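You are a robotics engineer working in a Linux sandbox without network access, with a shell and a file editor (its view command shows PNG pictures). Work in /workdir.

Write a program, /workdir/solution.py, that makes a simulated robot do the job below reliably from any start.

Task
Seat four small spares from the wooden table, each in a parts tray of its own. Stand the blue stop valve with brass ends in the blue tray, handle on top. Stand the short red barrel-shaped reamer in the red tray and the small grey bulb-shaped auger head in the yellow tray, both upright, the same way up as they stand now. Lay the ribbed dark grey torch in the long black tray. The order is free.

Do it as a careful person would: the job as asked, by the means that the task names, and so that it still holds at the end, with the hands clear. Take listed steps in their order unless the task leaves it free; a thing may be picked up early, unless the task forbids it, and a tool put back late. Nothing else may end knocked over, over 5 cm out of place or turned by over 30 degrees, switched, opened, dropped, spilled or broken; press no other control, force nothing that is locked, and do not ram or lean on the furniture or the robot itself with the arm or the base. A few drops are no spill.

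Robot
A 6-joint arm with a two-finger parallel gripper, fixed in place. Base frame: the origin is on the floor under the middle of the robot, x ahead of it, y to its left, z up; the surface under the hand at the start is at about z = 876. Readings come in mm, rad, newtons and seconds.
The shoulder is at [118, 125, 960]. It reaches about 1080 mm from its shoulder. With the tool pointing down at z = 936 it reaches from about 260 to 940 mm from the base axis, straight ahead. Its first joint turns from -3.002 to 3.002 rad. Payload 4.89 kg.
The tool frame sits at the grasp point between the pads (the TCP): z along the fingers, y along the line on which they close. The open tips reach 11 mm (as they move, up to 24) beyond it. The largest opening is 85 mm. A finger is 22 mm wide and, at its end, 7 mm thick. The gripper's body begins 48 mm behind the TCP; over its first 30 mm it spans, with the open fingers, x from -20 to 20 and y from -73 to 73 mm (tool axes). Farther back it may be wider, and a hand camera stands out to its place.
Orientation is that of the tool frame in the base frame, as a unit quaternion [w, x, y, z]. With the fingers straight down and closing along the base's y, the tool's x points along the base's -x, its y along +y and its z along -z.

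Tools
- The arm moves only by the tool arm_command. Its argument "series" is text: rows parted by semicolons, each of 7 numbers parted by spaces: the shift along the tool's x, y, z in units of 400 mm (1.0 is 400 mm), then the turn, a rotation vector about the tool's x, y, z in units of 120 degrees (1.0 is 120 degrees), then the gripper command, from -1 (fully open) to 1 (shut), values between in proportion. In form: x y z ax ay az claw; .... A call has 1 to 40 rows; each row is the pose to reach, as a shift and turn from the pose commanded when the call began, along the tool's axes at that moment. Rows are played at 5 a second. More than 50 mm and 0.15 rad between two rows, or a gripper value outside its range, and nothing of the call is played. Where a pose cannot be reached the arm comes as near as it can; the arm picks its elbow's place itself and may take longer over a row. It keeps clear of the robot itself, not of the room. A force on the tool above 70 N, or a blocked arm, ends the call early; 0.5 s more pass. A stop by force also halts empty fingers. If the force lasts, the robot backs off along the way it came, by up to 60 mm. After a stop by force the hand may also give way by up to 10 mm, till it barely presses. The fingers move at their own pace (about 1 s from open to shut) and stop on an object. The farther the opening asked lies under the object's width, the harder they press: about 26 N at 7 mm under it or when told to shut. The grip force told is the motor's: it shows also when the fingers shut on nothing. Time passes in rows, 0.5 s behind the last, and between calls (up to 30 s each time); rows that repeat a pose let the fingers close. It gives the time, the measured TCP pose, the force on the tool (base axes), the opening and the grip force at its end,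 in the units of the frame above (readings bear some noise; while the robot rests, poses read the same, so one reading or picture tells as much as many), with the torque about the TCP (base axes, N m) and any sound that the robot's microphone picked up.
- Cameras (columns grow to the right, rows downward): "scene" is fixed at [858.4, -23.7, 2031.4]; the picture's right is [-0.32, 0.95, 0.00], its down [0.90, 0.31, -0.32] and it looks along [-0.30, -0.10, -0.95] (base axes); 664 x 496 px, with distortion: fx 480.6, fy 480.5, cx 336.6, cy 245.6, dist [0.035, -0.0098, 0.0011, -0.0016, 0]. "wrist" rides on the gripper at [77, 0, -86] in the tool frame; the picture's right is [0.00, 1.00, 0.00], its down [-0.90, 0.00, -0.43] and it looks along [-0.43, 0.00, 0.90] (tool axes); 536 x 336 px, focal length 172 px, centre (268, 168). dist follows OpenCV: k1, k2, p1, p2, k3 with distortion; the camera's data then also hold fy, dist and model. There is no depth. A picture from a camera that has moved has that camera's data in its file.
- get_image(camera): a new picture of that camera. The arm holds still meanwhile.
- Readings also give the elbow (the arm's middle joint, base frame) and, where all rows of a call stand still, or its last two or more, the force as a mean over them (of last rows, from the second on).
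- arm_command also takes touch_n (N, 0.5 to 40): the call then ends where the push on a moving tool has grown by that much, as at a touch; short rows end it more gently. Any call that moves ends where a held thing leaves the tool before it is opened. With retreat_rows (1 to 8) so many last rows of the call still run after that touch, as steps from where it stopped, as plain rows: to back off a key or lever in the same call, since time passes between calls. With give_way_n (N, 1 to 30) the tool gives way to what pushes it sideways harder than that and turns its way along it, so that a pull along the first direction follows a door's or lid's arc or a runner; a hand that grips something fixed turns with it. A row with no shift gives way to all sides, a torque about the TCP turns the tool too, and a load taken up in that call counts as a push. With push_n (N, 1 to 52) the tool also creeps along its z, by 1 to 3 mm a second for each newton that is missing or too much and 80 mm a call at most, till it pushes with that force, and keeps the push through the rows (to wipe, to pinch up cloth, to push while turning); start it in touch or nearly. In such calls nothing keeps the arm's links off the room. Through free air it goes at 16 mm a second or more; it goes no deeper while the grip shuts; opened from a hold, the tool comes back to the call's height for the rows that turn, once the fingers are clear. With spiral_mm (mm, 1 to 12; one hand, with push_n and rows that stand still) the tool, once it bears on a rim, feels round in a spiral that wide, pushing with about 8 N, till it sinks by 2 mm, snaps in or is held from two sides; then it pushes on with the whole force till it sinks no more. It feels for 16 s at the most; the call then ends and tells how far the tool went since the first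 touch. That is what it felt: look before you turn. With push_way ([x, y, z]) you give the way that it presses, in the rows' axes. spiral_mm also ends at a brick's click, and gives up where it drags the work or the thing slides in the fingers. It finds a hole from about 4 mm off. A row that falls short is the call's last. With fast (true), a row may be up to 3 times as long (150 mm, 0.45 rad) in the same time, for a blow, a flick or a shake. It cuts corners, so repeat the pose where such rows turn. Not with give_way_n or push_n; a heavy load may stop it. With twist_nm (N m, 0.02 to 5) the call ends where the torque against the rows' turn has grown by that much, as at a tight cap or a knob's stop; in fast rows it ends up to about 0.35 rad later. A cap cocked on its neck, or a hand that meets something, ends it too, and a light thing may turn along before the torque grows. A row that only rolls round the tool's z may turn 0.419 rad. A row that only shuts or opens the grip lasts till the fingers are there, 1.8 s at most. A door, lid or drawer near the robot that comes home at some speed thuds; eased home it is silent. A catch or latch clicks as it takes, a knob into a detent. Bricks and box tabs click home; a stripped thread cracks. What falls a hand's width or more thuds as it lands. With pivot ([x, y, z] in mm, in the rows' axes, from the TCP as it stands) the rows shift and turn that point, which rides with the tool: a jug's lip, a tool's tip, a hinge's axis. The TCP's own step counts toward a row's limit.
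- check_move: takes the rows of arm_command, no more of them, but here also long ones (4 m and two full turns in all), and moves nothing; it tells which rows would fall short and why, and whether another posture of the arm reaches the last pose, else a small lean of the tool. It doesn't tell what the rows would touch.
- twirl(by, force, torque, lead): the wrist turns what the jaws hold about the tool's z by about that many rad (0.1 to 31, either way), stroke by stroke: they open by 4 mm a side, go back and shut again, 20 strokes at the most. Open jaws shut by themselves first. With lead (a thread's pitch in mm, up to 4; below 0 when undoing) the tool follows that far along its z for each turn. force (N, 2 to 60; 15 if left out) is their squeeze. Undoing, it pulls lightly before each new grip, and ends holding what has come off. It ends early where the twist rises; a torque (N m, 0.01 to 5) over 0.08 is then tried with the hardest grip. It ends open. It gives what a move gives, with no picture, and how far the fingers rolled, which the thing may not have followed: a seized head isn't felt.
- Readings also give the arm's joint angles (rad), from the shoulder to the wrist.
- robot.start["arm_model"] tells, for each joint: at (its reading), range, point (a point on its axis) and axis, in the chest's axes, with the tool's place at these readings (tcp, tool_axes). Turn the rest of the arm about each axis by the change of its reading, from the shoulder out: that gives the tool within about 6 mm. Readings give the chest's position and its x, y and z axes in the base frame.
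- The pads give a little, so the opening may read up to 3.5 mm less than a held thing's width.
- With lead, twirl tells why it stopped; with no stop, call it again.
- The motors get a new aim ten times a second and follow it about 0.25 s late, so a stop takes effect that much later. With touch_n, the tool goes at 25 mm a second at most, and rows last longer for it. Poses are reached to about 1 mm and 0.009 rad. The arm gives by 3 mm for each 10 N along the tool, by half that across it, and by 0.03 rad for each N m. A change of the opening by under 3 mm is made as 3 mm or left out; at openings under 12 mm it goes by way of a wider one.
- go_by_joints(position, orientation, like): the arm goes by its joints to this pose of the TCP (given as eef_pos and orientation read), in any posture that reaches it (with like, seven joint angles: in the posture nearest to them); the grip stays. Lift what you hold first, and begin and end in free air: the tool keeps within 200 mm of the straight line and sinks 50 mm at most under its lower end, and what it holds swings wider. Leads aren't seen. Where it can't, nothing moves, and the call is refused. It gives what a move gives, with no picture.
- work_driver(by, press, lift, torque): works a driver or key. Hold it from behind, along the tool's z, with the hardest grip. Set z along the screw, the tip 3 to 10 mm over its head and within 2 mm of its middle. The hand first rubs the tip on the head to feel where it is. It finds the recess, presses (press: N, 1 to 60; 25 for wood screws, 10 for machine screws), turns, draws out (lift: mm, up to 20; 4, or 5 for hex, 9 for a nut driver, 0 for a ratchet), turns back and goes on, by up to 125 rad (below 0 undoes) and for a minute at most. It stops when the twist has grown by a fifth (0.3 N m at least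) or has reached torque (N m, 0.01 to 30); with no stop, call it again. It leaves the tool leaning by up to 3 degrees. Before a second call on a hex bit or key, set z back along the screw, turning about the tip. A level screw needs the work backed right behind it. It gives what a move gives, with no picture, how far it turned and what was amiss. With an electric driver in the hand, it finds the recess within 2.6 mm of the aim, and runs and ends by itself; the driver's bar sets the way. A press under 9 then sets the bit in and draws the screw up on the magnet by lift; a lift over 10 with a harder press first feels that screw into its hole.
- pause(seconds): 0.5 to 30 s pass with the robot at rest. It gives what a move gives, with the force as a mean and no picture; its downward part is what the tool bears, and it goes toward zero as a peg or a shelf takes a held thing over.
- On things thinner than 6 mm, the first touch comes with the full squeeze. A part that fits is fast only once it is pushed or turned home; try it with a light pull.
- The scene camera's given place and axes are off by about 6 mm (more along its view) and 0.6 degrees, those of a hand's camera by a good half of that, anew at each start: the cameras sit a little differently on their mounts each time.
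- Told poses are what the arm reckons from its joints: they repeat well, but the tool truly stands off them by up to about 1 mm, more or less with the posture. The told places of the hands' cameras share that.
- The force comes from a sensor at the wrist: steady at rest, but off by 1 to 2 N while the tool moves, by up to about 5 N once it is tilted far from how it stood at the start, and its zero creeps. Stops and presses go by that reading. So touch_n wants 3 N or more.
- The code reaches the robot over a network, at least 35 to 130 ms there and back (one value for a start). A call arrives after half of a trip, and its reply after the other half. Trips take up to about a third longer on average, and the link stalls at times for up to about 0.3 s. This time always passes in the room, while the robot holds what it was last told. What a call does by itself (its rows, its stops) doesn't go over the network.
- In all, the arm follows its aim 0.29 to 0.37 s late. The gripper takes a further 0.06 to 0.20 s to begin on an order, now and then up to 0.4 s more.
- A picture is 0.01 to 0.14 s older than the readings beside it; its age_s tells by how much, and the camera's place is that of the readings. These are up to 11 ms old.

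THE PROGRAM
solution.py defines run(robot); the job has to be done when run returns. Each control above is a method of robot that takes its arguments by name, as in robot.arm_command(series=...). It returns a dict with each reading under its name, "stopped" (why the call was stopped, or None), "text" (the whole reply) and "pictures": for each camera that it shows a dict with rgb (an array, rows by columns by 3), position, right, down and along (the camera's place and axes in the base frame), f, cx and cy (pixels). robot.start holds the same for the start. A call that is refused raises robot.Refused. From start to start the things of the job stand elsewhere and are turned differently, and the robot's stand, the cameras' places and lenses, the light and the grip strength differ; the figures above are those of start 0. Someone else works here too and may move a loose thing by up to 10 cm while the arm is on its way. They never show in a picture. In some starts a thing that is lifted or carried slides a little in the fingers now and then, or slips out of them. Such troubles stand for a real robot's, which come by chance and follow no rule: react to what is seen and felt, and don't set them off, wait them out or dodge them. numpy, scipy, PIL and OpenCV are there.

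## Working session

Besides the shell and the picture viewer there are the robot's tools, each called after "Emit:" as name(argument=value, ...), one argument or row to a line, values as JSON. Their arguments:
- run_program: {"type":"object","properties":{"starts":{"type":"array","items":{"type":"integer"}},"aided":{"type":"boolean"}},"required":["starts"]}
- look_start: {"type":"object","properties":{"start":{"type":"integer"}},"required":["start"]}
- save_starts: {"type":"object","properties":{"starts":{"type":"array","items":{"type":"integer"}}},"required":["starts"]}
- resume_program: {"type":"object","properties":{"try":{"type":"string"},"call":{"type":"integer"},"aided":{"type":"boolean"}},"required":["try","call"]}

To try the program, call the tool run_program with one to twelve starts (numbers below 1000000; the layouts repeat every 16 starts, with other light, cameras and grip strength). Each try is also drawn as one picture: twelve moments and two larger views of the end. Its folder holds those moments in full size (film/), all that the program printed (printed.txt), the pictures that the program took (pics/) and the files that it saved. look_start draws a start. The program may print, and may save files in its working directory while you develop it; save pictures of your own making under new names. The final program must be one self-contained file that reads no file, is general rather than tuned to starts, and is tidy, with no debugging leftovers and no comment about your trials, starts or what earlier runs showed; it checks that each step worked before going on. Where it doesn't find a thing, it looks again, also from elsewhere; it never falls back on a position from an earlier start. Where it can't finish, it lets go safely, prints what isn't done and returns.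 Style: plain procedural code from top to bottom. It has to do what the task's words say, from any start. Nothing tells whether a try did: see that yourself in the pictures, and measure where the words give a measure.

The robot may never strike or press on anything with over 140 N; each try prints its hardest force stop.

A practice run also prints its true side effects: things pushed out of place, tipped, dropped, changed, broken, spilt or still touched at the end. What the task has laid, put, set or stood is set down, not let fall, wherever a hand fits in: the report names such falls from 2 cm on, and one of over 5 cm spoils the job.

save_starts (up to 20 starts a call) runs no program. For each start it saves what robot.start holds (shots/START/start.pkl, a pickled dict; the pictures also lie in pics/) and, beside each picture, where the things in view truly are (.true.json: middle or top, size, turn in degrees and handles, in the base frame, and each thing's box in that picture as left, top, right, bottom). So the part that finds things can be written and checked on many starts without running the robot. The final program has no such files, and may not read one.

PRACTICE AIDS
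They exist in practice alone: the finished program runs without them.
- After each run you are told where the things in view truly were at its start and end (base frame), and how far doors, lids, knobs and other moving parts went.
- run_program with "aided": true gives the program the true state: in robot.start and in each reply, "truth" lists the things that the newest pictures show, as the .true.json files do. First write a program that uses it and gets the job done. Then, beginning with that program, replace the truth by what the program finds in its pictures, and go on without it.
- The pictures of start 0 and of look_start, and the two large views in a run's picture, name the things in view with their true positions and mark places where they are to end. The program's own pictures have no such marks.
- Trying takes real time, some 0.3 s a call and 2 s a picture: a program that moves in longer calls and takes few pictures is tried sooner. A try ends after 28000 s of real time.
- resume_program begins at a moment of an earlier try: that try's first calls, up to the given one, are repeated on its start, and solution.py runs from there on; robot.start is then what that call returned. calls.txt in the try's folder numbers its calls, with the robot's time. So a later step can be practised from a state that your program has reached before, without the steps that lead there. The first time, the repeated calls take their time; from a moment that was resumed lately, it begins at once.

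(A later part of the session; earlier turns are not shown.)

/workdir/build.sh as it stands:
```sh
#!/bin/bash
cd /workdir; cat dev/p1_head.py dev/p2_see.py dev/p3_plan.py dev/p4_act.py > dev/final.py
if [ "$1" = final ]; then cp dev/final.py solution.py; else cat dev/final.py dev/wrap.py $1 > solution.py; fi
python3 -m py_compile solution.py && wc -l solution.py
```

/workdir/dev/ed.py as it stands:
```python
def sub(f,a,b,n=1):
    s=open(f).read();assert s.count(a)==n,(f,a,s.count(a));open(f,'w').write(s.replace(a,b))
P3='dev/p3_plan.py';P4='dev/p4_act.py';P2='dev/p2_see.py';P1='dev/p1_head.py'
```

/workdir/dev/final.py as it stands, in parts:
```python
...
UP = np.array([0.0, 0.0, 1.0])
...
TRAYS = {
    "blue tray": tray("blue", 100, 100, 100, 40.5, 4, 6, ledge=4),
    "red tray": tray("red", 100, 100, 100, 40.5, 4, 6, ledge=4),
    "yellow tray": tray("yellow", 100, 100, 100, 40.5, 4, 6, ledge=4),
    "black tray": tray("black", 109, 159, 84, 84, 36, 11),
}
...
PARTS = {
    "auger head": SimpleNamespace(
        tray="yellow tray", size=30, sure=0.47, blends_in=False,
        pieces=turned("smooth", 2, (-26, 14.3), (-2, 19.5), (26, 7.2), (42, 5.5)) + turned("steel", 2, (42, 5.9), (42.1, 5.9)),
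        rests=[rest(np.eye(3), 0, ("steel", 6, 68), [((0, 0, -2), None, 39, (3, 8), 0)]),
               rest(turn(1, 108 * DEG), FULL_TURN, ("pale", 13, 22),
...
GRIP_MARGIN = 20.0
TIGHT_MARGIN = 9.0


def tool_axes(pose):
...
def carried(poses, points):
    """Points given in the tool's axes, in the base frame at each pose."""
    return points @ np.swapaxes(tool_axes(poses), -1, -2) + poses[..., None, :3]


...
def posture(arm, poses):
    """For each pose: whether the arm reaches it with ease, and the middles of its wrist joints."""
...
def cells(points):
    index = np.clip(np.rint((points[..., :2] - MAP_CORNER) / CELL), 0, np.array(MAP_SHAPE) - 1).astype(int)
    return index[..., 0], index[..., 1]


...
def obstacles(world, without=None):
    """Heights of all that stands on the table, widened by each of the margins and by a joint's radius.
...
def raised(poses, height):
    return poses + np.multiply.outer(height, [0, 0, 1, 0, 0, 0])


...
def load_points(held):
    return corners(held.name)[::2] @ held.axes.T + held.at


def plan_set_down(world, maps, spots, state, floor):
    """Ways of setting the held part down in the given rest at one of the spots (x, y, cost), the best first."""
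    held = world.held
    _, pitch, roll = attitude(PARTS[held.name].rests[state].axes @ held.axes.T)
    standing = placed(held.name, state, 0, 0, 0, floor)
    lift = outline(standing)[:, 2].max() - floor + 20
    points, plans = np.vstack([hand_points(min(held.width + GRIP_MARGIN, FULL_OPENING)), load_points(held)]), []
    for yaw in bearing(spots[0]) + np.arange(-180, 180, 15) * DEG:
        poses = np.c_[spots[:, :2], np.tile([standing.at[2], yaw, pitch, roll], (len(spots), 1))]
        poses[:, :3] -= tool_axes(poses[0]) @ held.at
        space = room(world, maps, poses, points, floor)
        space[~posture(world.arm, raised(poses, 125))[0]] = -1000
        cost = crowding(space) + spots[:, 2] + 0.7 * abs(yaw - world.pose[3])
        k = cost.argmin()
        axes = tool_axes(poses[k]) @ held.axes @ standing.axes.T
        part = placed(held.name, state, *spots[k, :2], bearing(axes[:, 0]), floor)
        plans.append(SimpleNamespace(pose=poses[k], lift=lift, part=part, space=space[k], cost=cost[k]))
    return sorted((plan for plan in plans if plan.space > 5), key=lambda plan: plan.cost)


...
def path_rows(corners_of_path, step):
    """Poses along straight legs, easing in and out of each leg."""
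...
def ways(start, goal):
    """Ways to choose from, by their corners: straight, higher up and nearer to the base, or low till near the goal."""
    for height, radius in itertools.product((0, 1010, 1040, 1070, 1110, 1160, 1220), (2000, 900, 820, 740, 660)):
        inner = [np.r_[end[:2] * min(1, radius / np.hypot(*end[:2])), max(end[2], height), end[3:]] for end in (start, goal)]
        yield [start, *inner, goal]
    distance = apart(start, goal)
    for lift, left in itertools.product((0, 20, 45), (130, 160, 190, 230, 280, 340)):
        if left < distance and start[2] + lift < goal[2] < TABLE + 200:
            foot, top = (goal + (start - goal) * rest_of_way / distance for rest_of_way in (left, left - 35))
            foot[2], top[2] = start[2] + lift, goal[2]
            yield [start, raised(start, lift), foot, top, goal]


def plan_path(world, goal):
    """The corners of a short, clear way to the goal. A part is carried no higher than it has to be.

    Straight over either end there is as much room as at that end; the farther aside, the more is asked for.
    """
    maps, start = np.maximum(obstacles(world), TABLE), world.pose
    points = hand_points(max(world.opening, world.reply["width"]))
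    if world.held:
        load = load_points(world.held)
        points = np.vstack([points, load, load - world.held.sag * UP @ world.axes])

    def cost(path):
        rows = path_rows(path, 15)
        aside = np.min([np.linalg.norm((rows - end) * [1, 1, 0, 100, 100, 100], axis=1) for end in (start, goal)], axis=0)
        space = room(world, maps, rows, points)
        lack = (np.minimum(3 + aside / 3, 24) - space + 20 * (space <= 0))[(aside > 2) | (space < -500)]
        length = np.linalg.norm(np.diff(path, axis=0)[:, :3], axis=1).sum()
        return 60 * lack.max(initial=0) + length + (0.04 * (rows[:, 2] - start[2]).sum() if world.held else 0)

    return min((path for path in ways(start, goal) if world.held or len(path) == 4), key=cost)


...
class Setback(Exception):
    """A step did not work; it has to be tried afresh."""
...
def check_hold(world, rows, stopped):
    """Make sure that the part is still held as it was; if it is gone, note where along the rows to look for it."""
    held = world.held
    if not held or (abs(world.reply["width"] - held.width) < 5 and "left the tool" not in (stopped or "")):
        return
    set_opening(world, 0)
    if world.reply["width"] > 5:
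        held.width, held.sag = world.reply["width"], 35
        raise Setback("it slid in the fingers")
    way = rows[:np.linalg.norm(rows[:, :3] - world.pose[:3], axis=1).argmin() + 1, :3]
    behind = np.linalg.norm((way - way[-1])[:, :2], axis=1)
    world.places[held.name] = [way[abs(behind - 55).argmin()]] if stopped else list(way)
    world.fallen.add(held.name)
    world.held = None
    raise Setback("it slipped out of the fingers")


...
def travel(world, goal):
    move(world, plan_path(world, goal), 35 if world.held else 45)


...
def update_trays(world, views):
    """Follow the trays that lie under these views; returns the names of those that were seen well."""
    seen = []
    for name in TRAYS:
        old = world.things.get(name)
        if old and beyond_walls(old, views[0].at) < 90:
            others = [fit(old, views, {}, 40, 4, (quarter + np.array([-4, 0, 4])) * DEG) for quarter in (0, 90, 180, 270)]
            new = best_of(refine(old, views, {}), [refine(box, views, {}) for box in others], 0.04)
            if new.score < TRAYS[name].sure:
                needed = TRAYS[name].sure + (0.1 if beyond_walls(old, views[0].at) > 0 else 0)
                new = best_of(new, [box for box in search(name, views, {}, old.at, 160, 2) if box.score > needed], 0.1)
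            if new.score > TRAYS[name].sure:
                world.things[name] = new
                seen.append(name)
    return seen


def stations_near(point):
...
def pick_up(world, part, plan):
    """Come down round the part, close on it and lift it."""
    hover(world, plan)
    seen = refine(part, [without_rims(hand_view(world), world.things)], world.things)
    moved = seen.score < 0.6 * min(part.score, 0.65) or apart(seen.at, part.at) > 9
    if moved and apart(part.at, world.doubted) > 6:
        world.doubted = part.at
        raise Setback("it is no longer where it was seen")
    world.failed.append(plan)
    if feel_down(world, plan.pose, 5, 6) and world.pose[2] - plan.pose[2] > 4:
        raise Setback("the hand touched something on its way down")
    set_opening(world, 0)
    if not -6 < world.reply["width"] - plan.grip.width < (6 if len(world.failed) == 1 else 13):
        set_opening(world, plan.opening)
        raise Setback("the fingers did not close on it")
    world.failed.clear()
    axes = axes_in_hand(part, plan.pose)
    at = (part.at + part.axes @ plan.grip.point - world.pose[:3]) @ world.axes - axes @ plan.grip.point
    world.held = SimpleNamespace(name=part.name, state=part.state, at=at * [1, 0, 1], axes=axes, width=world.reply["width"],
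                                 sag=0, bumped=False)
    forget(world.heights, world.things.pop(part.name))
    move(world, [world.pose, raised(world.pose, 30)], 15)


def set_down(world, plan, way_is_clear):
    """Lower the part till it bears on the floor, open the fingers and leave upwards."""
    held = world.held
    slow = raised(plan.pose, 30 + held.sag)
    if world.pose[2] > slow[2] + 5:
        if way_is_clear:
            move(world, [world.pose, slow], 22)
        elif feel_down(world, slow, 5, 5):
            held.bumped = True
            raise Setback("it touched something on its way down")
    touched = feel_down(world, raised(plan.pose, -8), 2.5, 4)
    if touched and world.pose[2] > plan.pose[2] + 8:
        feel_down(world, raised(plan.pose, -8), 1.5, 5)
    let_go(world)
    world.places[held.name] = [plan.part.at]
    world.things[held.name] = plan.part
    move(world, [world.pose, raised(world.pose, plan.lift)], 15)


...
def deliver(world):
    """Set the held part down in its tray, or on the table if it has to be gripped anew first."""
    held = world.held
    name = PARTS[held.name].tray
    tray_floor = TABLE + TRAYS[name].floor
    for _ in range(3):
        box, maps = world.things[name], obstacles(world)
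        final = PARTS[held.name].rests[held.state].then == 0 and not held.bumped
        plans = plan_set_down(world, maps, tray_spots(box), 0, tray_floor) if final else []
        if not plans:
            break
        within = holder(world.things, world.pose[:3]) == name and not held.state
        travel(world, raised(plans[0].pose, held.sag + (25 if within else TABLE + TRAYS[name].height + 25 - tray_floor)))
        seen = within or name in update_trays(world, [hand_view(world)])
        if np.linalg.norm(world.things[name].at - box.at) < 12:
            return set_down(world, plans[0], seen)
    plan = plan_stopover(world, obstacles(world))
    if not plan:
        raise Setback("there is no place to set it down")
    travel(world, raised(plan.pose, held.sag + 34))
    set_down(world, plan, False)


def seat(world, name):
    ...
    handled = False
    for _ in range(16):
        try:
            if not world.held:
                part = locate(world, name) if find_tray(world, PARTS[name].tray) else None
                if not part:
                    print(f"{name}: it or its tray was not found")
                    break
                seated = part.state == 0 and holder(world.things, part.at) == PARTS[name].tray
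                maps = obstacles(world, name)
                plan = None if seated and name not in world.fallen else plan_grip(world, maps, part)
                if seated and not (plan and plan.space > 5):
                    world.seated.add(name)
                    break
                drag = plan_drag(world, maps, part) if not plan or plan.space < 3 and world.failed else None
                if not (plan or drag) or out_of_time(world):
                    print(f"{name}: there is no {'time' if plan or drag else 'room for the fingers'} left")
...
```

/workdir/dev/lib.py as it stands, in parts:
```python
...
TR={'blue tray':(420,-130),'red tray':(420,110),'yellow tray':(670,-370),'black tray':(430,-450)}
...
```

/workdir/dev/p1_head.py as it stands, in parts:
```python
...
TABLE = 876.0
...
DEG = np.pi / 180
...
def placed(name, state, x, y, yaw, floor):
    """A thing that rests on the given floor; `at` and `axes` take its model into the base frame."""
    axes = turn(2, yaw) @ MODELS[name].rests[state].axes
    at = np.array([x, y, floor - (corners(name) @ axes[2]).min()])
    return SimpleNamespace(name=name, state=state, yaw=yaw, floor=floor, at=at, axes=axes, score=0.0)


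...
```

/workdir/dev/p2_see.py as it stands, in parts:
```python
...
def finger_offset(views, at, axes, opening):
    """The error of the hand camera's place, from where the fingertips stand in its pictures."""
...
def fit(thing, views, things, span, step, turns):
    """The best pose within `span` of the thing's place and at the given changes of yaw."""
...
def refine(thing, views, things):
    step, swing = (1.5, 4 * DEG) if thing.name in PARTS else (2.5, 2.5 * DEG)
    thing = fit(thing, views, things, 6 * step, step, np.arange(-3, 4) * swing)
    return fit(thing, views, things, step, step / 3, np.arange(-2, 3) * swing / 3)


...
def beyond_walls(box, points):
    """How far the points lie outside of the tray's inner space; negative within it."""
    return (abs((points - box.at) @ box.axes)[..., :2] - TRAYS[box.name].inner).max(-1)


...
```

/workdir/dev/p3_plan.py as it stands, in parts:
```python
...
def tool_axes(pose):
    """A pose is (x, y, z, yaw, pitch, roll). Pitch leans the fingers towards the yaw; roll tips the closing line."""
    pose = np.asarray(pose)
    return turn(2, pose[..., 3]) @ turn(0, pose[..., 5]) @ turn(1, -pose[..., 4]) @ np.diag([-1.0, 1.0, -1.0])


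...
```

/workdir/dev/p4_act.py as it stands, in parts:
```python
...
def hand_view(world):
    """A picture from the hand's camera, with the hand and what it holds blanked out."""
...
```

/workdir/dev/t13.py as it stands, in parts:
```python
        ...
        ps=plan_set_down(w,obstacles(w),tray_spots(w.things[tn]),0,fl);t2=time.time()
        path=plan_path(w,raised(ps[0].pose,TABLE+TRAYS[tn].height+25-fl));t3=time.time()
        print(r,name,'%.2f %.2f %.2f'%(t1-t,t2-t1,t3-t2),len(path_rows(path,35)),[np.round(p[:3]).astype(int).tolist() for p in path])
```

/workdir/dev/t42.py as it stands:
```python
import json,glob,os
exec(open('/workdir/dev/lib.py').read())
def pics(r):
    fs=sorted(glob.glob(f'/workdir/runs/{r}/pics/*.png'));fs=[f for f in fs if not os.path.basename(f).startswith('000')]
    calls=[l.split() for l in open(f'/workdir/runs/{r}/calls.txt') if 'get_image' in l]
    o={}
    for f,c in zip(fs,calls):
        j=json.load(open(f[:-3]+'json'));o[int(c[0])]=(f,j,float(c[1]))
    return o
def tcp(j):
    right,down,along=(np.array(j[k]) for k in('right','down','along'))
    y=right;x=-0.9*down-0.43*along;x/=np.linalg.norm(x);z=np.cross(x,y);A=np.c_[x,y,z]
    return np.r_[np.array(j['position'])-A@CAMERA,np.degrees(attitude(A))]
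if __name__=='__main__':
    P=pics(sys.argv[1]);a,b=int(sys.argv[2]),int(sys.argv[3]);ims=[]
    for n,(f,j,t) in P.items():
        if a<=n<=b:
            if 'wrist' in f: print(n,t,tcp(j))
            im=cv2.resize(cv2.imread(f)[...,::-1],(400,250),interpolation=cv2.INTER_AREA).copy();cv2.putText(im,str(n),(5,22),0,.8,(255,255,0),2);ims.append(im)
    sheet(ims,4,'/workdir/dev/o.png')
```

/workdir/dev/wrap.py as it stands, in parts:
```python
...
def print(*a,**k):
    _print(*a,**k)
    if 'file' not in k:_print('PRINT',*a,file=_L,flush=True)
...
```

View /workdir/dev/o.png

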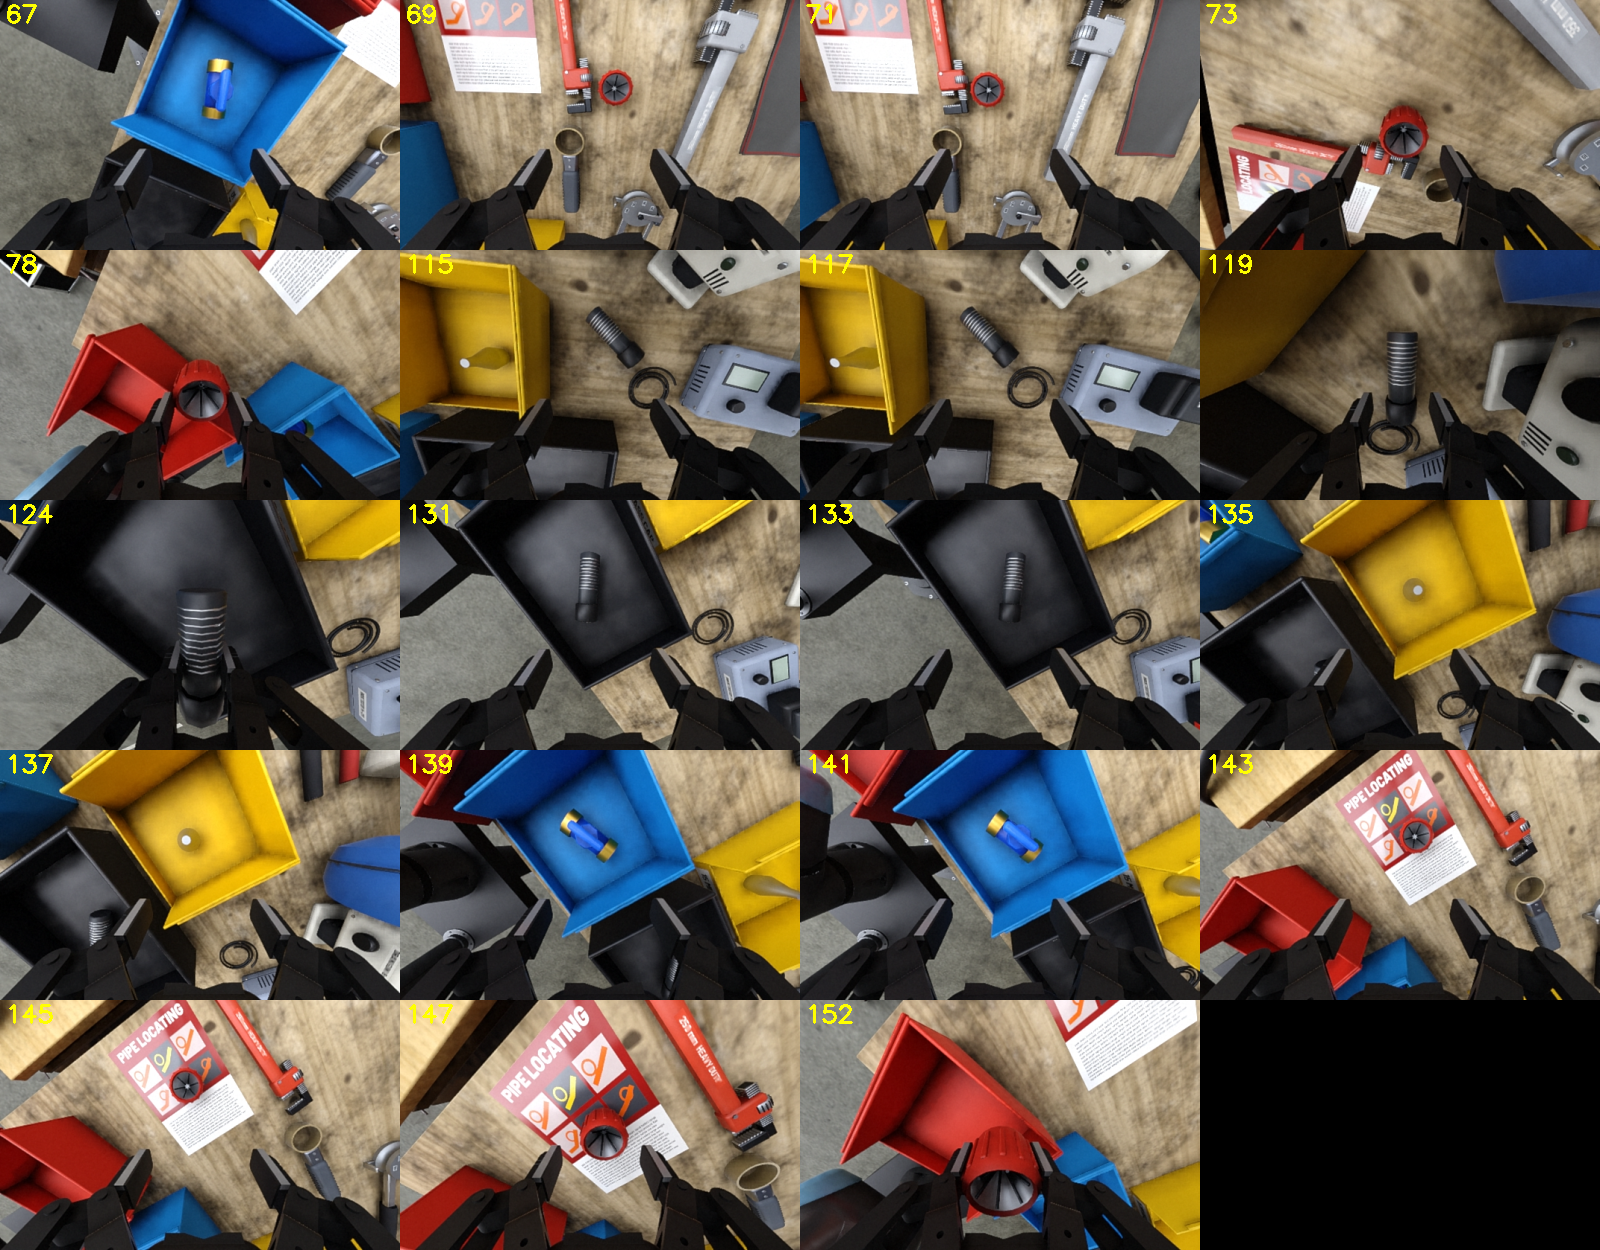

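```bash
cd /workdir && grep -n . runs/020_start100/printed.txt | head -3; python3 dev/t42.py 020_start100 150 262
```

```text
1:auger head: it slid in the fingers
2:auger head: it slipped out of the fingers
3:auger head: it is no longer where it was seen
156 362.0 [ 708.8 -300.5 1041.9   47.2  -10.1    0.1]
158 363.6 [ 739.5 -329.5 1042.5   47.2  -10.3   -0.3]
160 371.4 [ 850.1  119.1 1038.7  109.5   -9.9    0.1]
162 373.0 [ 890.9  134.2 1038.2  109.5   -9.9    0.1]
164 383.9 [ 892.6   64.1 1007.3   24.6    0.2   -0.4]
169 398.1 [ 419.8 -133.7 1065.5   20.8   -0.3   -0.1]
177 411.8 [ 461.9  -85.3 1042.5   27.7  -10.1   -0. ]
179 413.4 [ 482.5 -123.5 1042.4   27.3  -10.    -0. ]
181 434.4 [ 832.   217.1 1039.   115.9  -10.1    0.1]
183 436.0 [ 870.9  235.2 1038.   116.4  -10.1   -0.4]
185 443.5 [878.9 174.7 962.  121.2   0.    0.1]
194 463.9 [ 374.9  147.8 1042.9  135.7  -10.1    0. ]
196 465.4 [ 404.5  179.7 1041.2  135.7  -10.     0.1]
198 481.5 [471.1 123.7 973.   -3.   25.5   3.8]
207 499.1 [ 498.5  102.1 1042.6    0.6  -10.     0.1]
209 500.7 [ 498.1  146.4 1042.4    1.1  -10.     0.1]
211 512.1 [ 458.9  108.6 1054.5   10.8   12.    -0.2]
213 513.7 [ 466.4   66.5 1054.3   10.8   11.9    0.4]
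215 518.2 [456.   95.7 974.1   6.7  25.   -8.3]
225 546.1 [ 702.9   54.5 1038.5   47.6  -10.    -0.4]
227 547.7 [ 671.1   83.7 1038.3   47.1  -10.3    0.2]
229 553.4 [649.6  24.3 961.4  41.7   0.1  -0.1]
234 564.4 [ 438.9  117.3 1028.3   40.7   -0.4    0.1]
244 580.2 [ 443.9  155.3 1042.3   35.1   -9.9    0.1]
246 581.8 [ 419.3  190.2 1042.1   34.6  -10.4   -0.4]
248 598.9 [401.6  86.1 997.  111.1 -44.6  -0.3]
258 618.2 [ 387.3  188.2 1042.6  107.8  -10.    -0.1]
260 619.8 [ 345.1  175.3 1042.1  107.8   -9.9   -0.1]
262 630.2 [400.1  86.5 998.6 101.2 -40.2  -0.1]
```

View /workdir/dev/o.png

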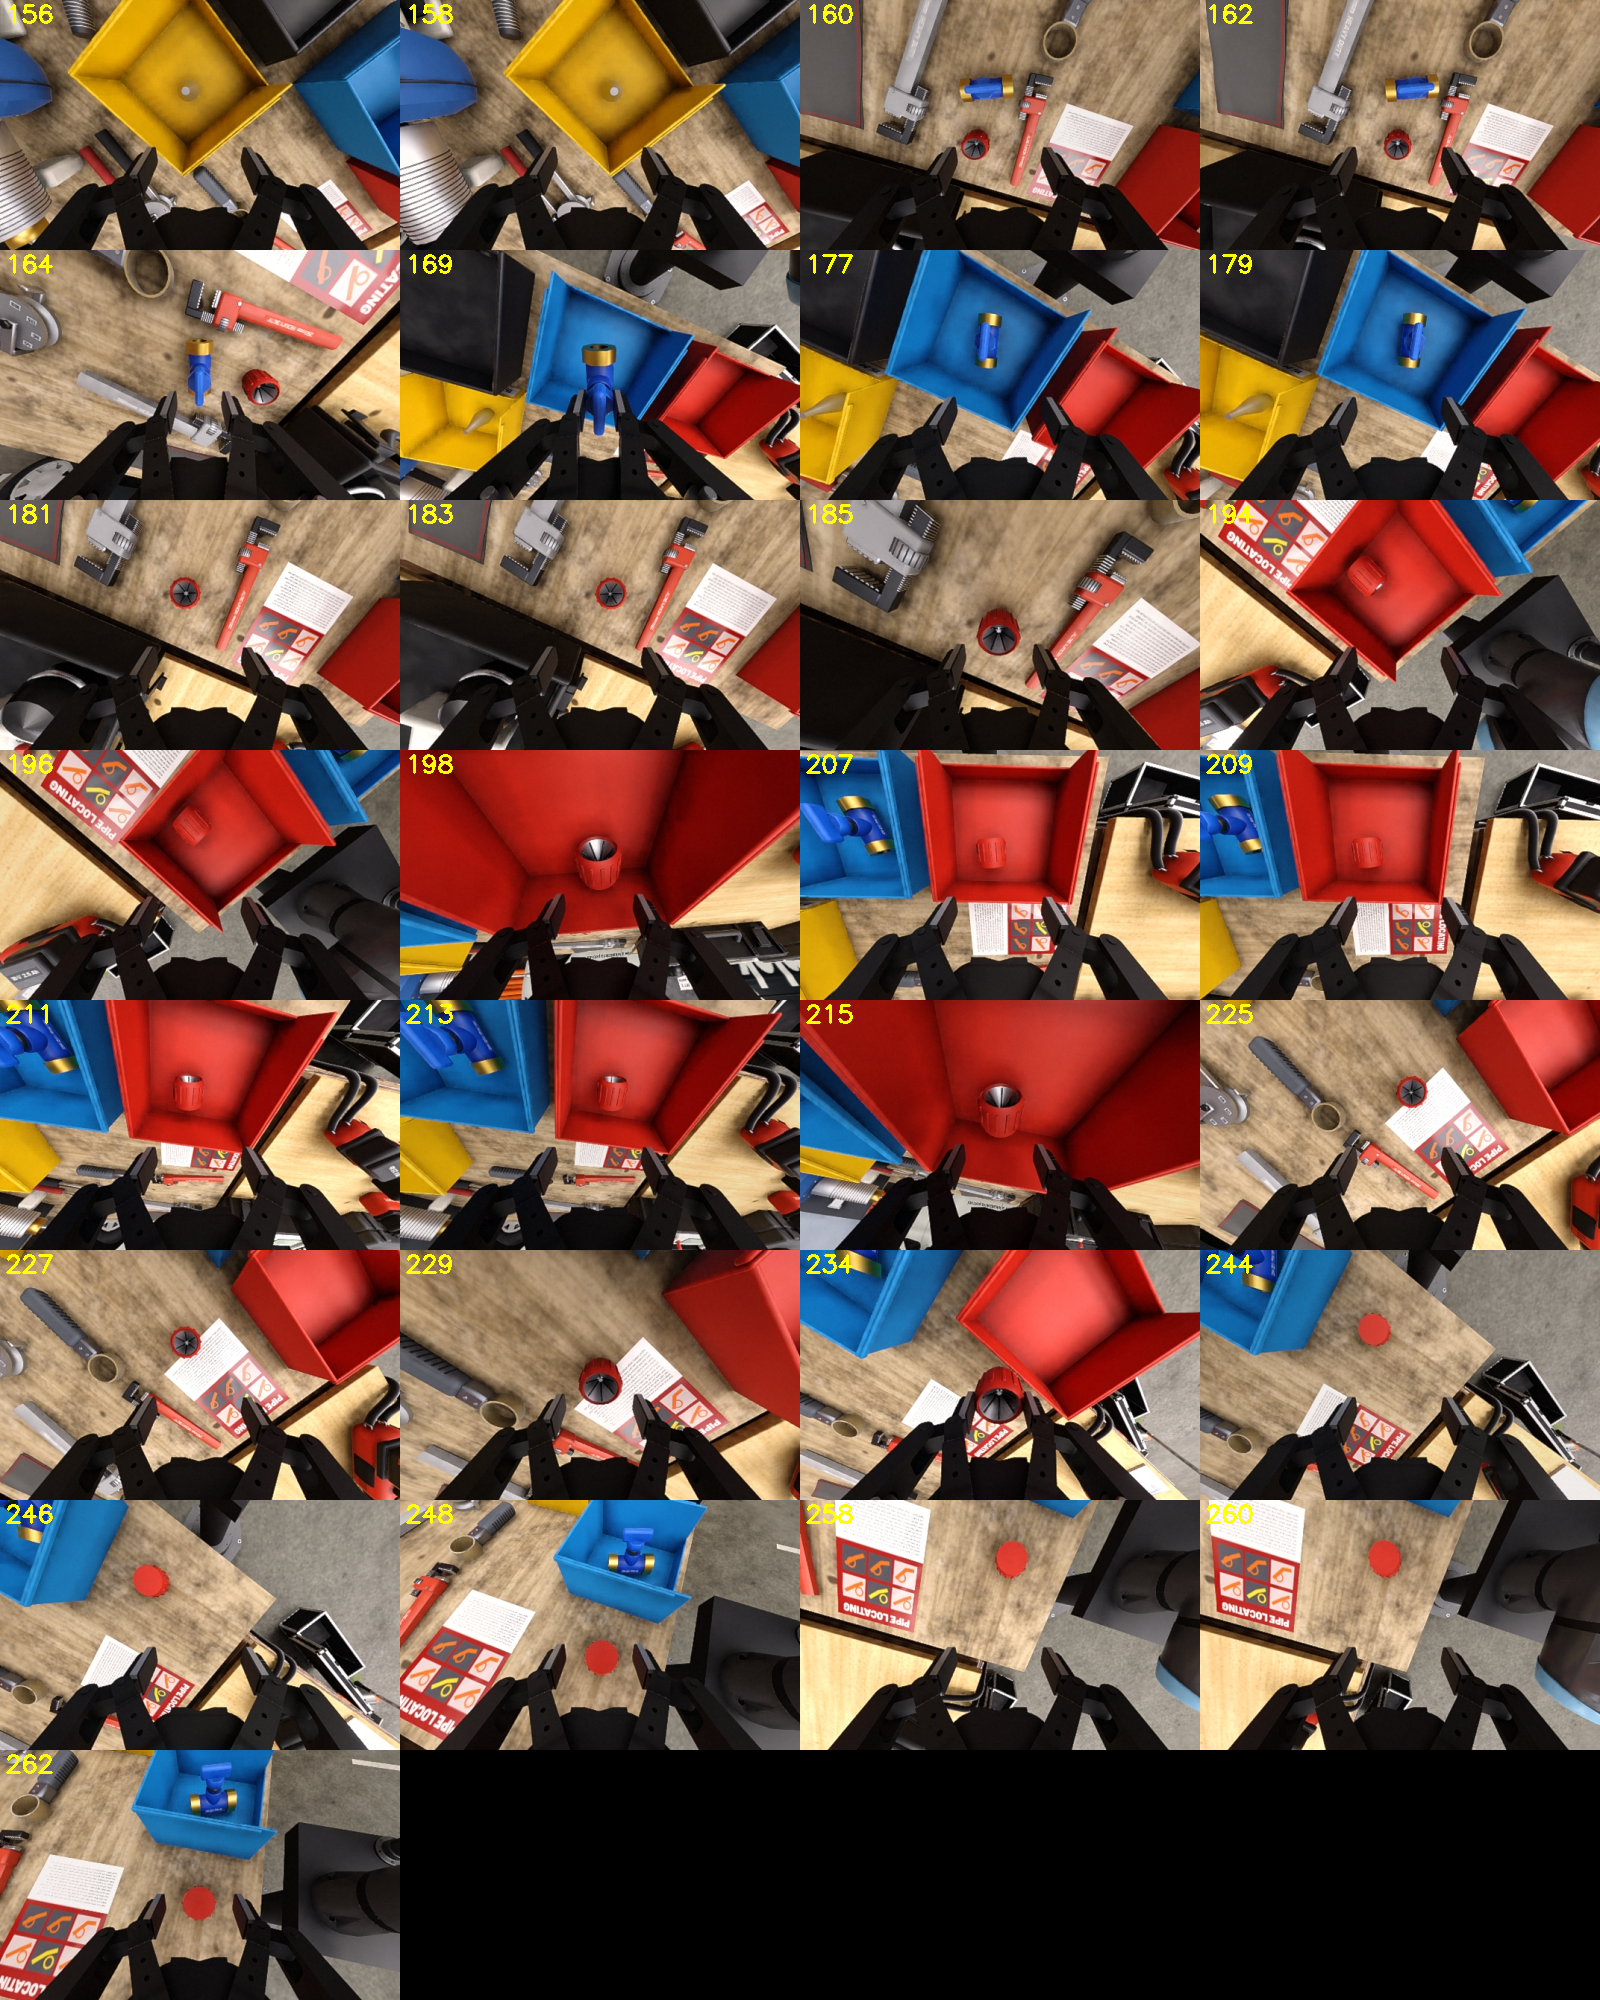

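```bash
cd /workdir && cat > dev/t43.py <<'EOF'
from t42 import *
from multiprocessing import Pool
cv2.setNumThreads(1)
def view(P,n,mount,width=85):
    f,j,t=P[n];p=tcp(j);p[3:]=np.radians(p[3:])
    w=NS(robot=NS(get_image=lambda camera:{'pictures':{'wrist':dict(j,rgb=cv2.imread(f)[...,::-1])}}),mount=mount,reply={'width':width},pose=p,held=None)
    return hand_view(w),p
def one(s):
    r=f'020_start{s}';P=pics(r);ns=[n for n in P if 'wrist' in P[n][0]]
    S=[view(P,n,np.zeros(3)) for n in ns[:13]]
    mount=finger_offset([v for v,_ in S][::-1],S[-1][1][:3],tool_axes(S[-1][1]),85)
    T={k:placed(k,0,c[0],c[1]+50*(s%16 in(2,5,7,15)),0,TABLE) for k,c in TR.items()};o={}
    for n in ns[13:]:
        if n+2 in P and 'wrist' in P[n+2][0] and abs(np.linalg.norm(tcp(P[n][1])[:3]-tcp(P[n+2][1])[:3])-43)<3:
            for k,b in T.items():
                if beyond_walls(b,np.array(P[n][1]['position']))<-30 and (k=='black tray' or k=='red tray' and s in(100,106)):
                    vs=[view(P,m,mount)[0] for m in(n,n+2)]
                    others=[fit(b,vs,{},40,4,(q+np.array([-4,0,4]))*DEG) for q in(0,90,180,270)]
                    o.setdefault(k,[]).append((n,round(float(refine(b,vs,{}).score),2),round(float(max(refine(x,vs,{}).score for x in others)),2)))
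    print(s,o,flush=True)
if __name__=='__main__':Pool(2).map(one,range(100,110),1)
EOF
cd dev && time python3 t43.py
```

```text
101 {'black tray': [(104, 0.71, 0.71), (120, 0.7, 0.7)]}
102 {'black tray': [(132, 0.63, 0.63), (148, 0.62, 0.63)]}
103 {'black tray': [(104, 0.65, 0.65), (118, 0.6, 0.6), (134, 0.55, 0.55)]}
100 {'red tray': [(194, 0.67, 0.67), (207, 0.7, 0.72), (211, 0.7, 0.69), (244, 0.08, 0.15), (258, 0.09, 0.14), (304, 0.12, 0.12)], 'black tray': [(338, 0.59, 0.6), (354, 0.52, 0.52)]}
104 {'black tray': [(116, 0.68, 0.67), (132, 0.69, 0.69)]}
105 {'black tray': [(104, 0.67, 0.67), (120, 0.6, 0.6)]}
106 {'black tray': [(131, 0.63, 0.63), (163, 0.63, 0.65), (179, 0.64, 0.64)]}
107 {'black tray': [(104, 0.69, 0.69), (120, 0.69, 0.68)]}
108 {'black tray': [(104, 0.66, 0.66), (120, 0.58, 0.56)]}
109 {'black tray': [(104, 0.68, 0.67), (120, 0.68, 0.67)]}
real	0m15.016s
user	0m28.217s
sys	0m0.809s
```

```bash
cd /workdir && cat > /tmp/e5.py <<'EOF'
exec(open('dev/ed.py').read())
sub(P3,'''TIGHT_MARGIN = 9.0
''','''TIGHT_MARGIN = 9.0
HANG = 60.0  # the room left under a carried part, as it can slide nearly this far down the pads unfelt
''')
sub(P3,'space[~posture(world.arm, raised(poses, 125))[0]] = -1000','space[~posture(world.arm, raised(poses, 100 + HANG))[0]] = -1000')
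sub(P3,'itertools.product((0, 20, 45), (130','itertools.product((32, 55, 80), (130')
sub(P3,'goal[2] < TABLE + 200:','goal[2] < TABLE + 240:')
sub(P3,'load - world.held.sag * UP @ world.axes','load - (HANG - 26) * UP @ world.axes')
sub(P4,'''        held.width, held.sag = world.reply["width"], 35
''','''        held.width = world.reply["width"]
''')
sub(P4,'''sag=0, bumped=False)''','''bumped=False)''')
sub(P4,'''    slow = raised(plan.pose, 30 + held.sag)
''','''    slow = raised(plan.pose, HANG)
''')
sub(P4,'''        travel(world, raised(plans[0].pose, held.sag + (25 if within else TABLE + TRAYS[name].height + 25 - tray_floor)))
''','''        travel(world, raised(plans[0].pose, HANG + (0 if within else TABLE + TRAYS[name].height - tray_floor)))
''')
sub(P4,'return set_down(world, plans[0], seen)','return set_down(world, plans[0], seen and not held.state)')
sub(P4,'''    travel(world, raised(plan.pose, held.sag + 34))
    set_down(world, plan, False)
''','''    travel(world, raised(plan.pose, HANG))
    set_down(world, plan, True)
''')
sub(P4,'''                seen.append(name)
''','''                seen.append(name)
            elif beyond_walls(old, views[0].at) < -30:
                old.score = new.score
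''')
sub(P4,'''                seated = part.state == 0''','''                if world.things[PARTS[name].tray].score < 0.3:
                    del world.things[PARTS[name].tray]
                    raise Setback("its tray is no longer where it was seen")
                seated = part.state == 0''')
EOF
python3 /tmp/e5.py && sed -i 's/,sag=0)/)/; s/TRAYS\[tn\].height+25-fl/TRAYS[tn].height+HANG-fl/' dev/t13.py && cat >> dev/t13.py <<'EOF'
        rows=path_rows(path,10);maps=np.maximum(obstacles(w),TABLE);wh=carried(rows,load_points(w.held));gap=(wh[...,2]-maps[cells(wh)][...,3]).min(1)
        far=np.linalg.norm((rows-rows[0])[:,:2],axis=1)>15
        print('      least gap under the load',gap[far].min(),'easy',posture(w.arm,rows)[0].all())
EOF
./build.sh && grep -n "sag" dev/final.py; python3 dev/t13.py
```

```text
1471 solution.py
011_start0 auger head 0.19 0.14 0.13 16 [[640, -214, 933], [640, -214, 1070], [668, -368, 1070], [668, -368, 1063]]
      least gap under the load 66.50338617186685 easy True
011_start0 valve 0.07 0.16 0.25 28 [[903, -105, 969], [903, -105, 1024], [613, -115, 1024], [578, -116, 1099], [423, -121, 1099]]
      least gap under the load 53.894165039062386 easy True
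011_start0 reamer 0.17 0.15 0.24 29 [[893, 6, 932], [893, 6, 987], [600, 73, 987], [566, 81, 1062], [415, 115, 1062]]
      least gap under the load 60.00000000000023 easy True
011_start0 torch 0.08 0.14 0.17 22 [[709, -587, 932], [632, -523, 1110], [431, -451, 1110], [431, -451, 1046]]
      least gap under the load 64.5438324429233 easy True
011_start13 auger head 0.14 0.14 0.21 21 [[559, -112, 934], [559, -112, 966], [578, -172, 966], [588, -205, 1064], [647, -391, 1064]]
      least gap under the load 60.0 easy True
011_start13 valve 0.08 0.16 0.25 29 [[879, 43, 969], [879, 43, 1024], [633, -51, 1024], [600, -64, 1099], [418, -133, 1099]]
      least gap under the load 58.734985351562386 easy True
011_start13 reamer 0.08 0.12 0.25 30 [[957, 220, 954], [957, 220, 1009], [596, 147, 1009], [562, 140, 1084], [439, 115, 1084]]
      least gap under the load 60.0 easy True
011_start13 torch 0.08 0.15 0.17 22 [[709, -591, 932], [630, -525, 1110], [430, -456, 1110], [430, -456, 1046]]
      least gap under the load 64.5438324429233 easy True
011_start4 auger head 0.16 0.14 0.20 22 [[581, -41, 933], [581, -41, 965], [619, -187, 965], [628, -221, 1063], [667, -371, 1063]]
      least gap under the load 60.0 easy True
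011_start4 valve 0.06 0.16 0.29 30 [[890, 71, 969], [890, 71, 1024], [733, 5, 1024], [700, -8, 1099], [419, -126, 1099]]
      least gap under the load 60.0 easy True
011_start4 reamer 0.18 0.16 0.26 28 [[879, 177, 932], [879, 177, 987], [598, 144, 987], [563, 140, 1062], [409, 122, 1062]]
      least gap under the load 60.00000000000023 easy True
011_start4 torch 0.08 0.16 0.17 22 [[711, -591, 933], [631, -524, 1110], [428, -453, 1110], [428, -453, 1047]]
      least gap under the load 64.37556205811313 easy True
```

```bash
cd /workdir && ./build.sh
```

```text
1471 solution.py
```

Emit:
run_program(
  starts=[100,106,102,103],
  aided=true,
)

```text
start 100: the program ran to its end; ended at 361 s after 135 calls; force stops 0; side effects: none; picture: runs/021_start100/film.png
truly, at the start (base frame, mm): blue stop valve middle [892.0, 65.0, 908.0], turned -155.0 degrees; 25 mm weld cap bin top [420.0, -130.0, 880.0], turned -90.0 degrees; hand reamer middle [879.0, 176.0, 901.0], turned -151.0 degrees; 25 mm weld bend bin top [420.0, 110.0, 880.0], turned -90.0 degrees; auger head middle [580.0, -41.0, 910.0], turned 62.0 degrees; 15 mm brass cap bin top [670.0, -370.0, 880.0], turned -90.0 degrees; inspection torch middle [713.0, -588.0, 895.0], turned -130.0 degrees; black accessory tray top [430.0, -450.0, 912.0], turned -90.0 degrees; black accessory tray middle [430.0, -450.0, 918.0], turned -90.0 degrees; twenty-five mm weld cap bin middle [420.0, -130.0, 926.0], turned -90.0 degrees
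truly, at the end (base frame, mm): blue stop valve middle [383.0, -108.0, 912.0], turned -130.0 degrees; 25 mm weld cap bin top [420.0, -130.0, 880.0], turned -90.0 degrees; hand reamer middle [425.0, 101.0, 905.0], turned -111.0 degrees; 25 mm weld bend bin top [420.0, 110.0, 880.0], turned -90.0 degrees; auger head middle [639.0, -374.0, 914.0], turned 54.0 degrees; 15 mm brass cap bin top [670.0, -370.0, 880.0], turned -90.0 degrees; inspection torch middle [436.0, -449.0, 931.0], turned -126.0 degrees; black accessory tray top [430.0, -450.0, 912.0], turned -90.0 degrees; black accessory tray middle [430.0, -450.0, 918.0], turned -90.0 degrees; coiled test lead middle [623.0, -674.0, 878.0]; fifteen mm brass cap bin middle [670.0, -370.0, 926.0], turned -90.0 degrees; battery tester test key middle [627.0, -785.0, 943.0], slid to -0.0 (shut 0.0, open 5.0); drain gun trigger middle [813.0, -635.0, 976.0], slid to -0.0 (shut 0.0, open 5.0); battery tester middle [645.0, -840.0, 906.0], turned -98.0 degrees; stop valve knob middle [383.0, -108.0, 958.0], turned to 0.0 degrees (shut 0.0, open 90.0); twenty-five mm weld cap bin middle [420.0, -130.0, 926.0], turned -90.0 degrees
truly, parts that move: pipe wrench hook jaw slides from -18 (shut) to 20 (open) mm: 0 at the start, 0 to 0 on the way, 0 at the end; stop valve knob turns from 0 (shut) to 90 (open) degrees: -0 at the start, -0 to 0.1 on the way, 0 at the end; black listening case right latch turns from 0 (shut) to 170 (open) degrees: 170 at the start, 170 to 170 on the way, 170 at the end; aluminium pipe wrench hook jaw slides from -24 (shut) to 28 (open) mm: 0 at the start, 0 to 0 on the way, 0 at the end; hand tube bender arm turns from 0 (shut) to 170 (open) degrees: 0 at the start, 0 to 0 on the way, 0 at the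 end; drain gun drum turns from 0 (shut) to 360 (open) degrees: -0 at the start, -0 to -0 on the way, -0 at the end; drain gun trigger slides from 0 (shut) to 5 (open) mm: -0 at the start, -0 to -0 on the way, -0 at the end; steel tool box left latch turns from 0 (shut) to 170 (open) degrees: 170 at the start, 170 to 170 on the way, 170 at the end
valve: it is no longer where it was seen
All four parts are seated.

start 106: the program ran to its end; ended at 459 s after 168 calls; force stops 0; side effects: none; picture: runs/021_start106/film.png
truly, at the start (base frame, mm): blue stop valve middle [886.0, -93.0, 908.0], turned 109.0 degrees; 25 mm weld cap bin top [420.0, -130.0, 880.0], turned -90.0 degrees; hand reamer middle [863.0, 54.0, 901.0], turned 88.0 degrees; 25 mm weld bend bin top [420.0, 110.0, 880.0], turned -90.0 degrees; auger head middle [701.0, -97.0, 910.0], turned -25.0 degrees; 15 mm brass cap bin top [670.0, -370.0, 880.0], turned -90.0 degrees; inspection torch middle [713.0, -588.0, 895.0], turned -130.0 degrees; black accessory tray top [430.0, -450.0, 912.0], turned -90.0 degrees; twenty-five mm weld cap bin middle [420.0, -130.0, 926.0], turned -90.0 degrees; fifteen mm brass cap bin middle [670.0, -370.0, 926.0], turned -90.0 degrees; black accessory tray middle [430.0, -450.0, 918.0], turned -90.0 degrees; strap wrench middle [795.0, -121.0, 890.0], turned -94.0 degrees; stop valve knob middle [886.0, -93.0, 954.0], turned to -0.0 degrees (shut 0.0, open 90.0)
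truly, at the end (base frame, mm): blue stop valve middle [456.0, -108.0, 912.0], turned 126.0 degrees; 25 mm weld cap bin top [420.0, -130.0, 880.0], turned -90.0 degrees; hand reamer middle [420.0, 106.0, 905.0], turned 72.0 degrees; 25 mm weld bend bin top [420.0, 110.0, 880.0], turned -90.0 degrees; auger head middle [658.0, -379.0, 914.0], turned -6.0 degrees; 15 mm brass cap bin top [670.0, -370.0, 880.0], turned -90.0 degrees; inspection torch middle [429.0, -451.0, 931.0], turned -127.0 degrees; black accessory tray top [430.0, -450.0, 912.0], turned -90.0 degrees; black accessory tray middle [430.0, -450.0, 918.0], turned -90.0 degrees; fifteen mm brass cap bin middle [670.0, -370.0, 926.0], turned -90.0 degrees; stop valve knob middle [456.0, -108.0, 958.0], turned to 0.0 degrees (shut 0.0, open 90.0); twenty-five mm weld cap bin middle [420.0, -130.0, 926.0], turned -90.0 degrees; coiled test lead middle [623.0, -674.0, 878.0]; drain gun trigger middle [813.0, -635.0, 976.0], slid to -0.0 (shut 0.0, open 5.0); battery tester test key middle [627.0, -785.0, 943.0], slid to -0.0 (shut 0.0, open 5.0)
truly, parts that move: stop valve knob turns from 0 (shut) to 90 (open) degrees: -0 at the start, -0 to 0.1 on the way, 0 at the end; pipe wrench hook jaw slides from -18 (shut) to 20 (open) mm: 0 at the start, 0 to 0 on the way, 0 at the end; aluminium pipe wrench hook jaw slides from -24 (shut) to 28 (open) mm: 0 at the start, 0 to 0 on the way, 0 at the end; black listening case right latch turns from 0 (shut) to 170 (open) degrees: 170 at the start, 170 to 170 on the way, 170 at the end; hand tube bender arm turns from 0 (shut) to 170 (open) degrees: 0 at the start, 0 to 0 on the way, 0 at the end; drain gun drum turns from 0 (shut) to 360 (open) degrees: -0 at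 the start, -0 to -0 on the way, -0 at the end; drain gun trigger slides from 0 (shut) to 5 (open) mm: -0 at the start, -0 to -0 on the way, -0 at the end; battery tester test key slides from 0 (shut) to 5 (open) mm: -0 at the start, -0 to -0 on the way, -0 at the end
valve: it slipped out of the fingers
reamer: it slipped out of the fingers
All four parts are seated.

start 102: the program ran to its end; ended at 694 s after 262 calls; force stops 0; side effects: none; picture: runs/021_start102/film.png
truly, at the start (base frame, mm): blue stop valve middle [887.0, -19.0, 908.0], turned -127.0 degrees; 25 mm weld cap bin top [420.0, -130.0, 880.0], turned -90.0 degrees; hand reamer middle [872.0, 89.0, 901.0], turned -139.0 degrees; 25 mm weld bend bin top [420.0, 110.0, 880.0], turned -90.0 degrees; auger head middle [582.0, -135.0, 910.0], turned -128.0 degrees; 15 mm brass cap bin top [670.0, -370.0, 880.0], turned -90.0 degrees; inspection torch middle [713.0, -588.0, 895.0], turned -130.0 degrees; black accessory tray top [430.0, -450.0, 912.0], turned -90.0 degrees; twenty-five mm weld bend bin middle [420.0, 110.0, 926.0], turned -90.0 degrees; leaflet middle [645.0, 155.0, 876.0], its own corners [[569.0, 32.0, 876.0], [729.0, 38.0, 876.0], [721.0, 278.0, 876.0], [561.0, 272.0, 876.0]], 100% lying open; twenty-five mm weld cap bin middle [420.0, -130.0, 926.0], turned -90.0 degrees; battery pack middle [492.0, 464.0, 970.0], turned -114.0 degrees
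truly, at the end (base frame, mm): blue stop valve middle [446.0, -88.0, 912.0], turned -39.0 degrees; 25 mm weld cap bin top [420.0, -130.0, 880.0], turned -90.0 degrees; hand reamer middle [408.0, 111.0, 905.0], turned -113.0 degrees; 25 mm weld bend bin top [420.0, 110.0, 880.0], turned -90.0 degrees; auger head middle [655.0, -411.0, 914.0], turned -152.0 degrees; 15 mm brass cap bin top [670.0, -370.0, 880.0], turned -90.0 degrees; inspection torch middle [427.0, -452.0, 931.0], turned -127.0 degrees; black accessory tray top [430.0, -450.0, 912.0], turned -90.0 degrees; black accessory tray middle [430.0, -450.0, 918.0], turned -90.0 degrees; coiled test lead middle [623.0, -674.0, 878.0]; fifteen mm brass cap bin middle [670.0, -370.0, 926.0], turned -90.0 degrees; drain gun trigger middle [813.0, -635.0, 976.0], slid to -0.0 (shut 0.0, open 5.0); twenty-five mm weld cap bin middle [420.0, -130.0, 926.0], turned -90.0 degrees; battery tester middle [645.0, -840.0, 906.0], turned -98.0 degrees
truly, parts that move: pipe wrench hook jaw slides from -18 (shut) to 20 (open) mm: 0 at the start, 0 to 0 on the way, 0 at the end; stop valve knob turns from 0 (shut) to 90 (open) degrees: 0 at the start, 0 to 0.9 on the way, 0.8 at the end; drain gun trigger slides from 0 (shut) to 5 (open) mm: -0 at the start, -0 to -0 on the way, -0 at the end; drain gun drum turns from 0 (shut) to 360 (open) degrees: -0 at the start, -0 to -0 on the way, -0 at the end; steel tool box left latch turns from 0 (shut) to 170 (open) degrees: 170 at the start, 170 to 170 on the way, 170 at the end; hand tube bender arm turns from 0 (shut) to 170 (open) degrees: 0 at the start, 0 to 0 on the way, 0 at the end; black listening case right latch turns from 0 (shut) to 170 (open) degrees: 170 at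 the start, 170 to 170 on the way, 170 at the end; aluminium pipe wrench hook jaw slides from -24 (shut) to 28 (open) mm: 0 at the start, 0 to 0 on the way, 0 at the end
auger head: it slipped out of the fingers
auger head: it is no longer where it was seen
auger head: it slipped out of the fingers
auger head: it slipped out of the fingers
auger head: it slipped out of the fingers
auger head: it is no longer where it was seen
valve: it slipped out of the fingers
All four parts are seated.

start 103: the program ran to its end; ended at 343 s after 136 calls; force stops 0; side effects: none; picture: runs/021_start103/film.png
truly, at the start (base frame, mm): blue stop valve middle [916.0, 50.0, 908.0], turned 97.0 degrees; 25 mm weld cap bin top [420.0, -80.0, 880.0], turned -90.0 degrees; hand reamer middle [911.0, 165.0, 901.0], turned 16.0 degrees; 25 mm weld bend bin top [420.0, 160.0, 880.0], turned -90.0 degrees; auger head middle [669.0, -109.0, 910.0], turned -160.0 degrees; 15 mm brass cap bin top [670.0, -320.0, 880.0], turned -90.0 degrees; inspection torch middle [713.0, -538.0, 895.0], turned -130.0 degrees; black accessory tray top [430.0, -400.0, 912.0], turned -90.0 degrees; black accessory tray middle [430.0, -400.0, 918.0], turned -90.0 degrees; fifteen mm brass cap bin middle [670.0, -320.0, 926.0], turned -90.0 degrees; coiled test lead middle [623.0, -624.0, 878.0]; twenty-five mm weld cap bin middle [420.0, -80.0, 926.0], turned -90.0 degrees
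truly, at the end (base frame, mm): blue stop valve middle [418.0, -78.0, 912.0], turned 103.0 degrees; hand reamer middle [420.0, 149.0, 905.0], turned -13.0 degrees; 25 mm weld bend bin top [420.0, 160.0, 880.0], turned -90.0 degrees; auger head middle [659.0, -330.0, 914.0], turned -135.0 degrees; 15 mm brass cap bin top [670.0, -320.0, 880.0], turned -90.0 degrees; inspection torch middle [433.0, -396.0, 931.0], turned -123.0 degrees; black accessory tray top [430.0, -400.0, 912.0], turned -90.0 degrees; black accessory tray middle [430.0, -400.0, 918.0], turned -90.0 degrees; coiled test lead middle [623.0, -624.0, 878.0]; fifteen mm brass cap bin middle [670.0, -320.0, 926.0], turned -90.0 degrees; battery tester test key middle [627.0, -735.0, 943.0], slid to -0.0 (shut 0.0, open 5.0); stop valve knob middle [418.0, -78.0, 958.0], turned to 0.0 degrees (shut 0.0, open 90.0); drain gun trigger middle [813.0, -585.0, 976.0], slid to -0.0 (shut 0.0, open 5.0); twenty-five mm weld cap bin middle [420.0, -80.0, 926.0], turned -90.0 degrees
truly, parts that move: pipe wrench hook jaw slides from -18 (shut) to 20 (open) mm: 0 at the start, 0 to 0 on the way, 0 at the end; stop valve knob turns from 0 (shut) to 90 (open) degrees: -0 at the start, -0 to 0.1 on the way, 0 at the end; black listening case right latch turns from 0 (shut) to 170 (open) degrees: 170 at the start, 170 to 170 on the way, 170 at the end; aluminium pipe wrench hook jaw slides from -24 (shut) to 28 (open) mm: 0 at the start, 0 to 0 on the way, 0 at the end; hand tube bender arm turns from 0 (shut) to 170 (open) degrees: 0 at the start, 0 to 0 on the way, 0 at the end; drain gun drum turns from 0 (shut) to 360 (open) degrees: -0 at the start, -0 to -0 on the way, -0 at the end; drain gun trigger slides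 from 0 (shut) to 5 (open) mm: -0 at the start, -0 to -0 on the way, -0 at the end; steel tool box left latch turns from 0 (shut) to 170 (open) degrees: 170 at the start, 170 to 170 on the way, 170 at the end
reamer: it slipped out of the fingers
All four parts are seated.
```

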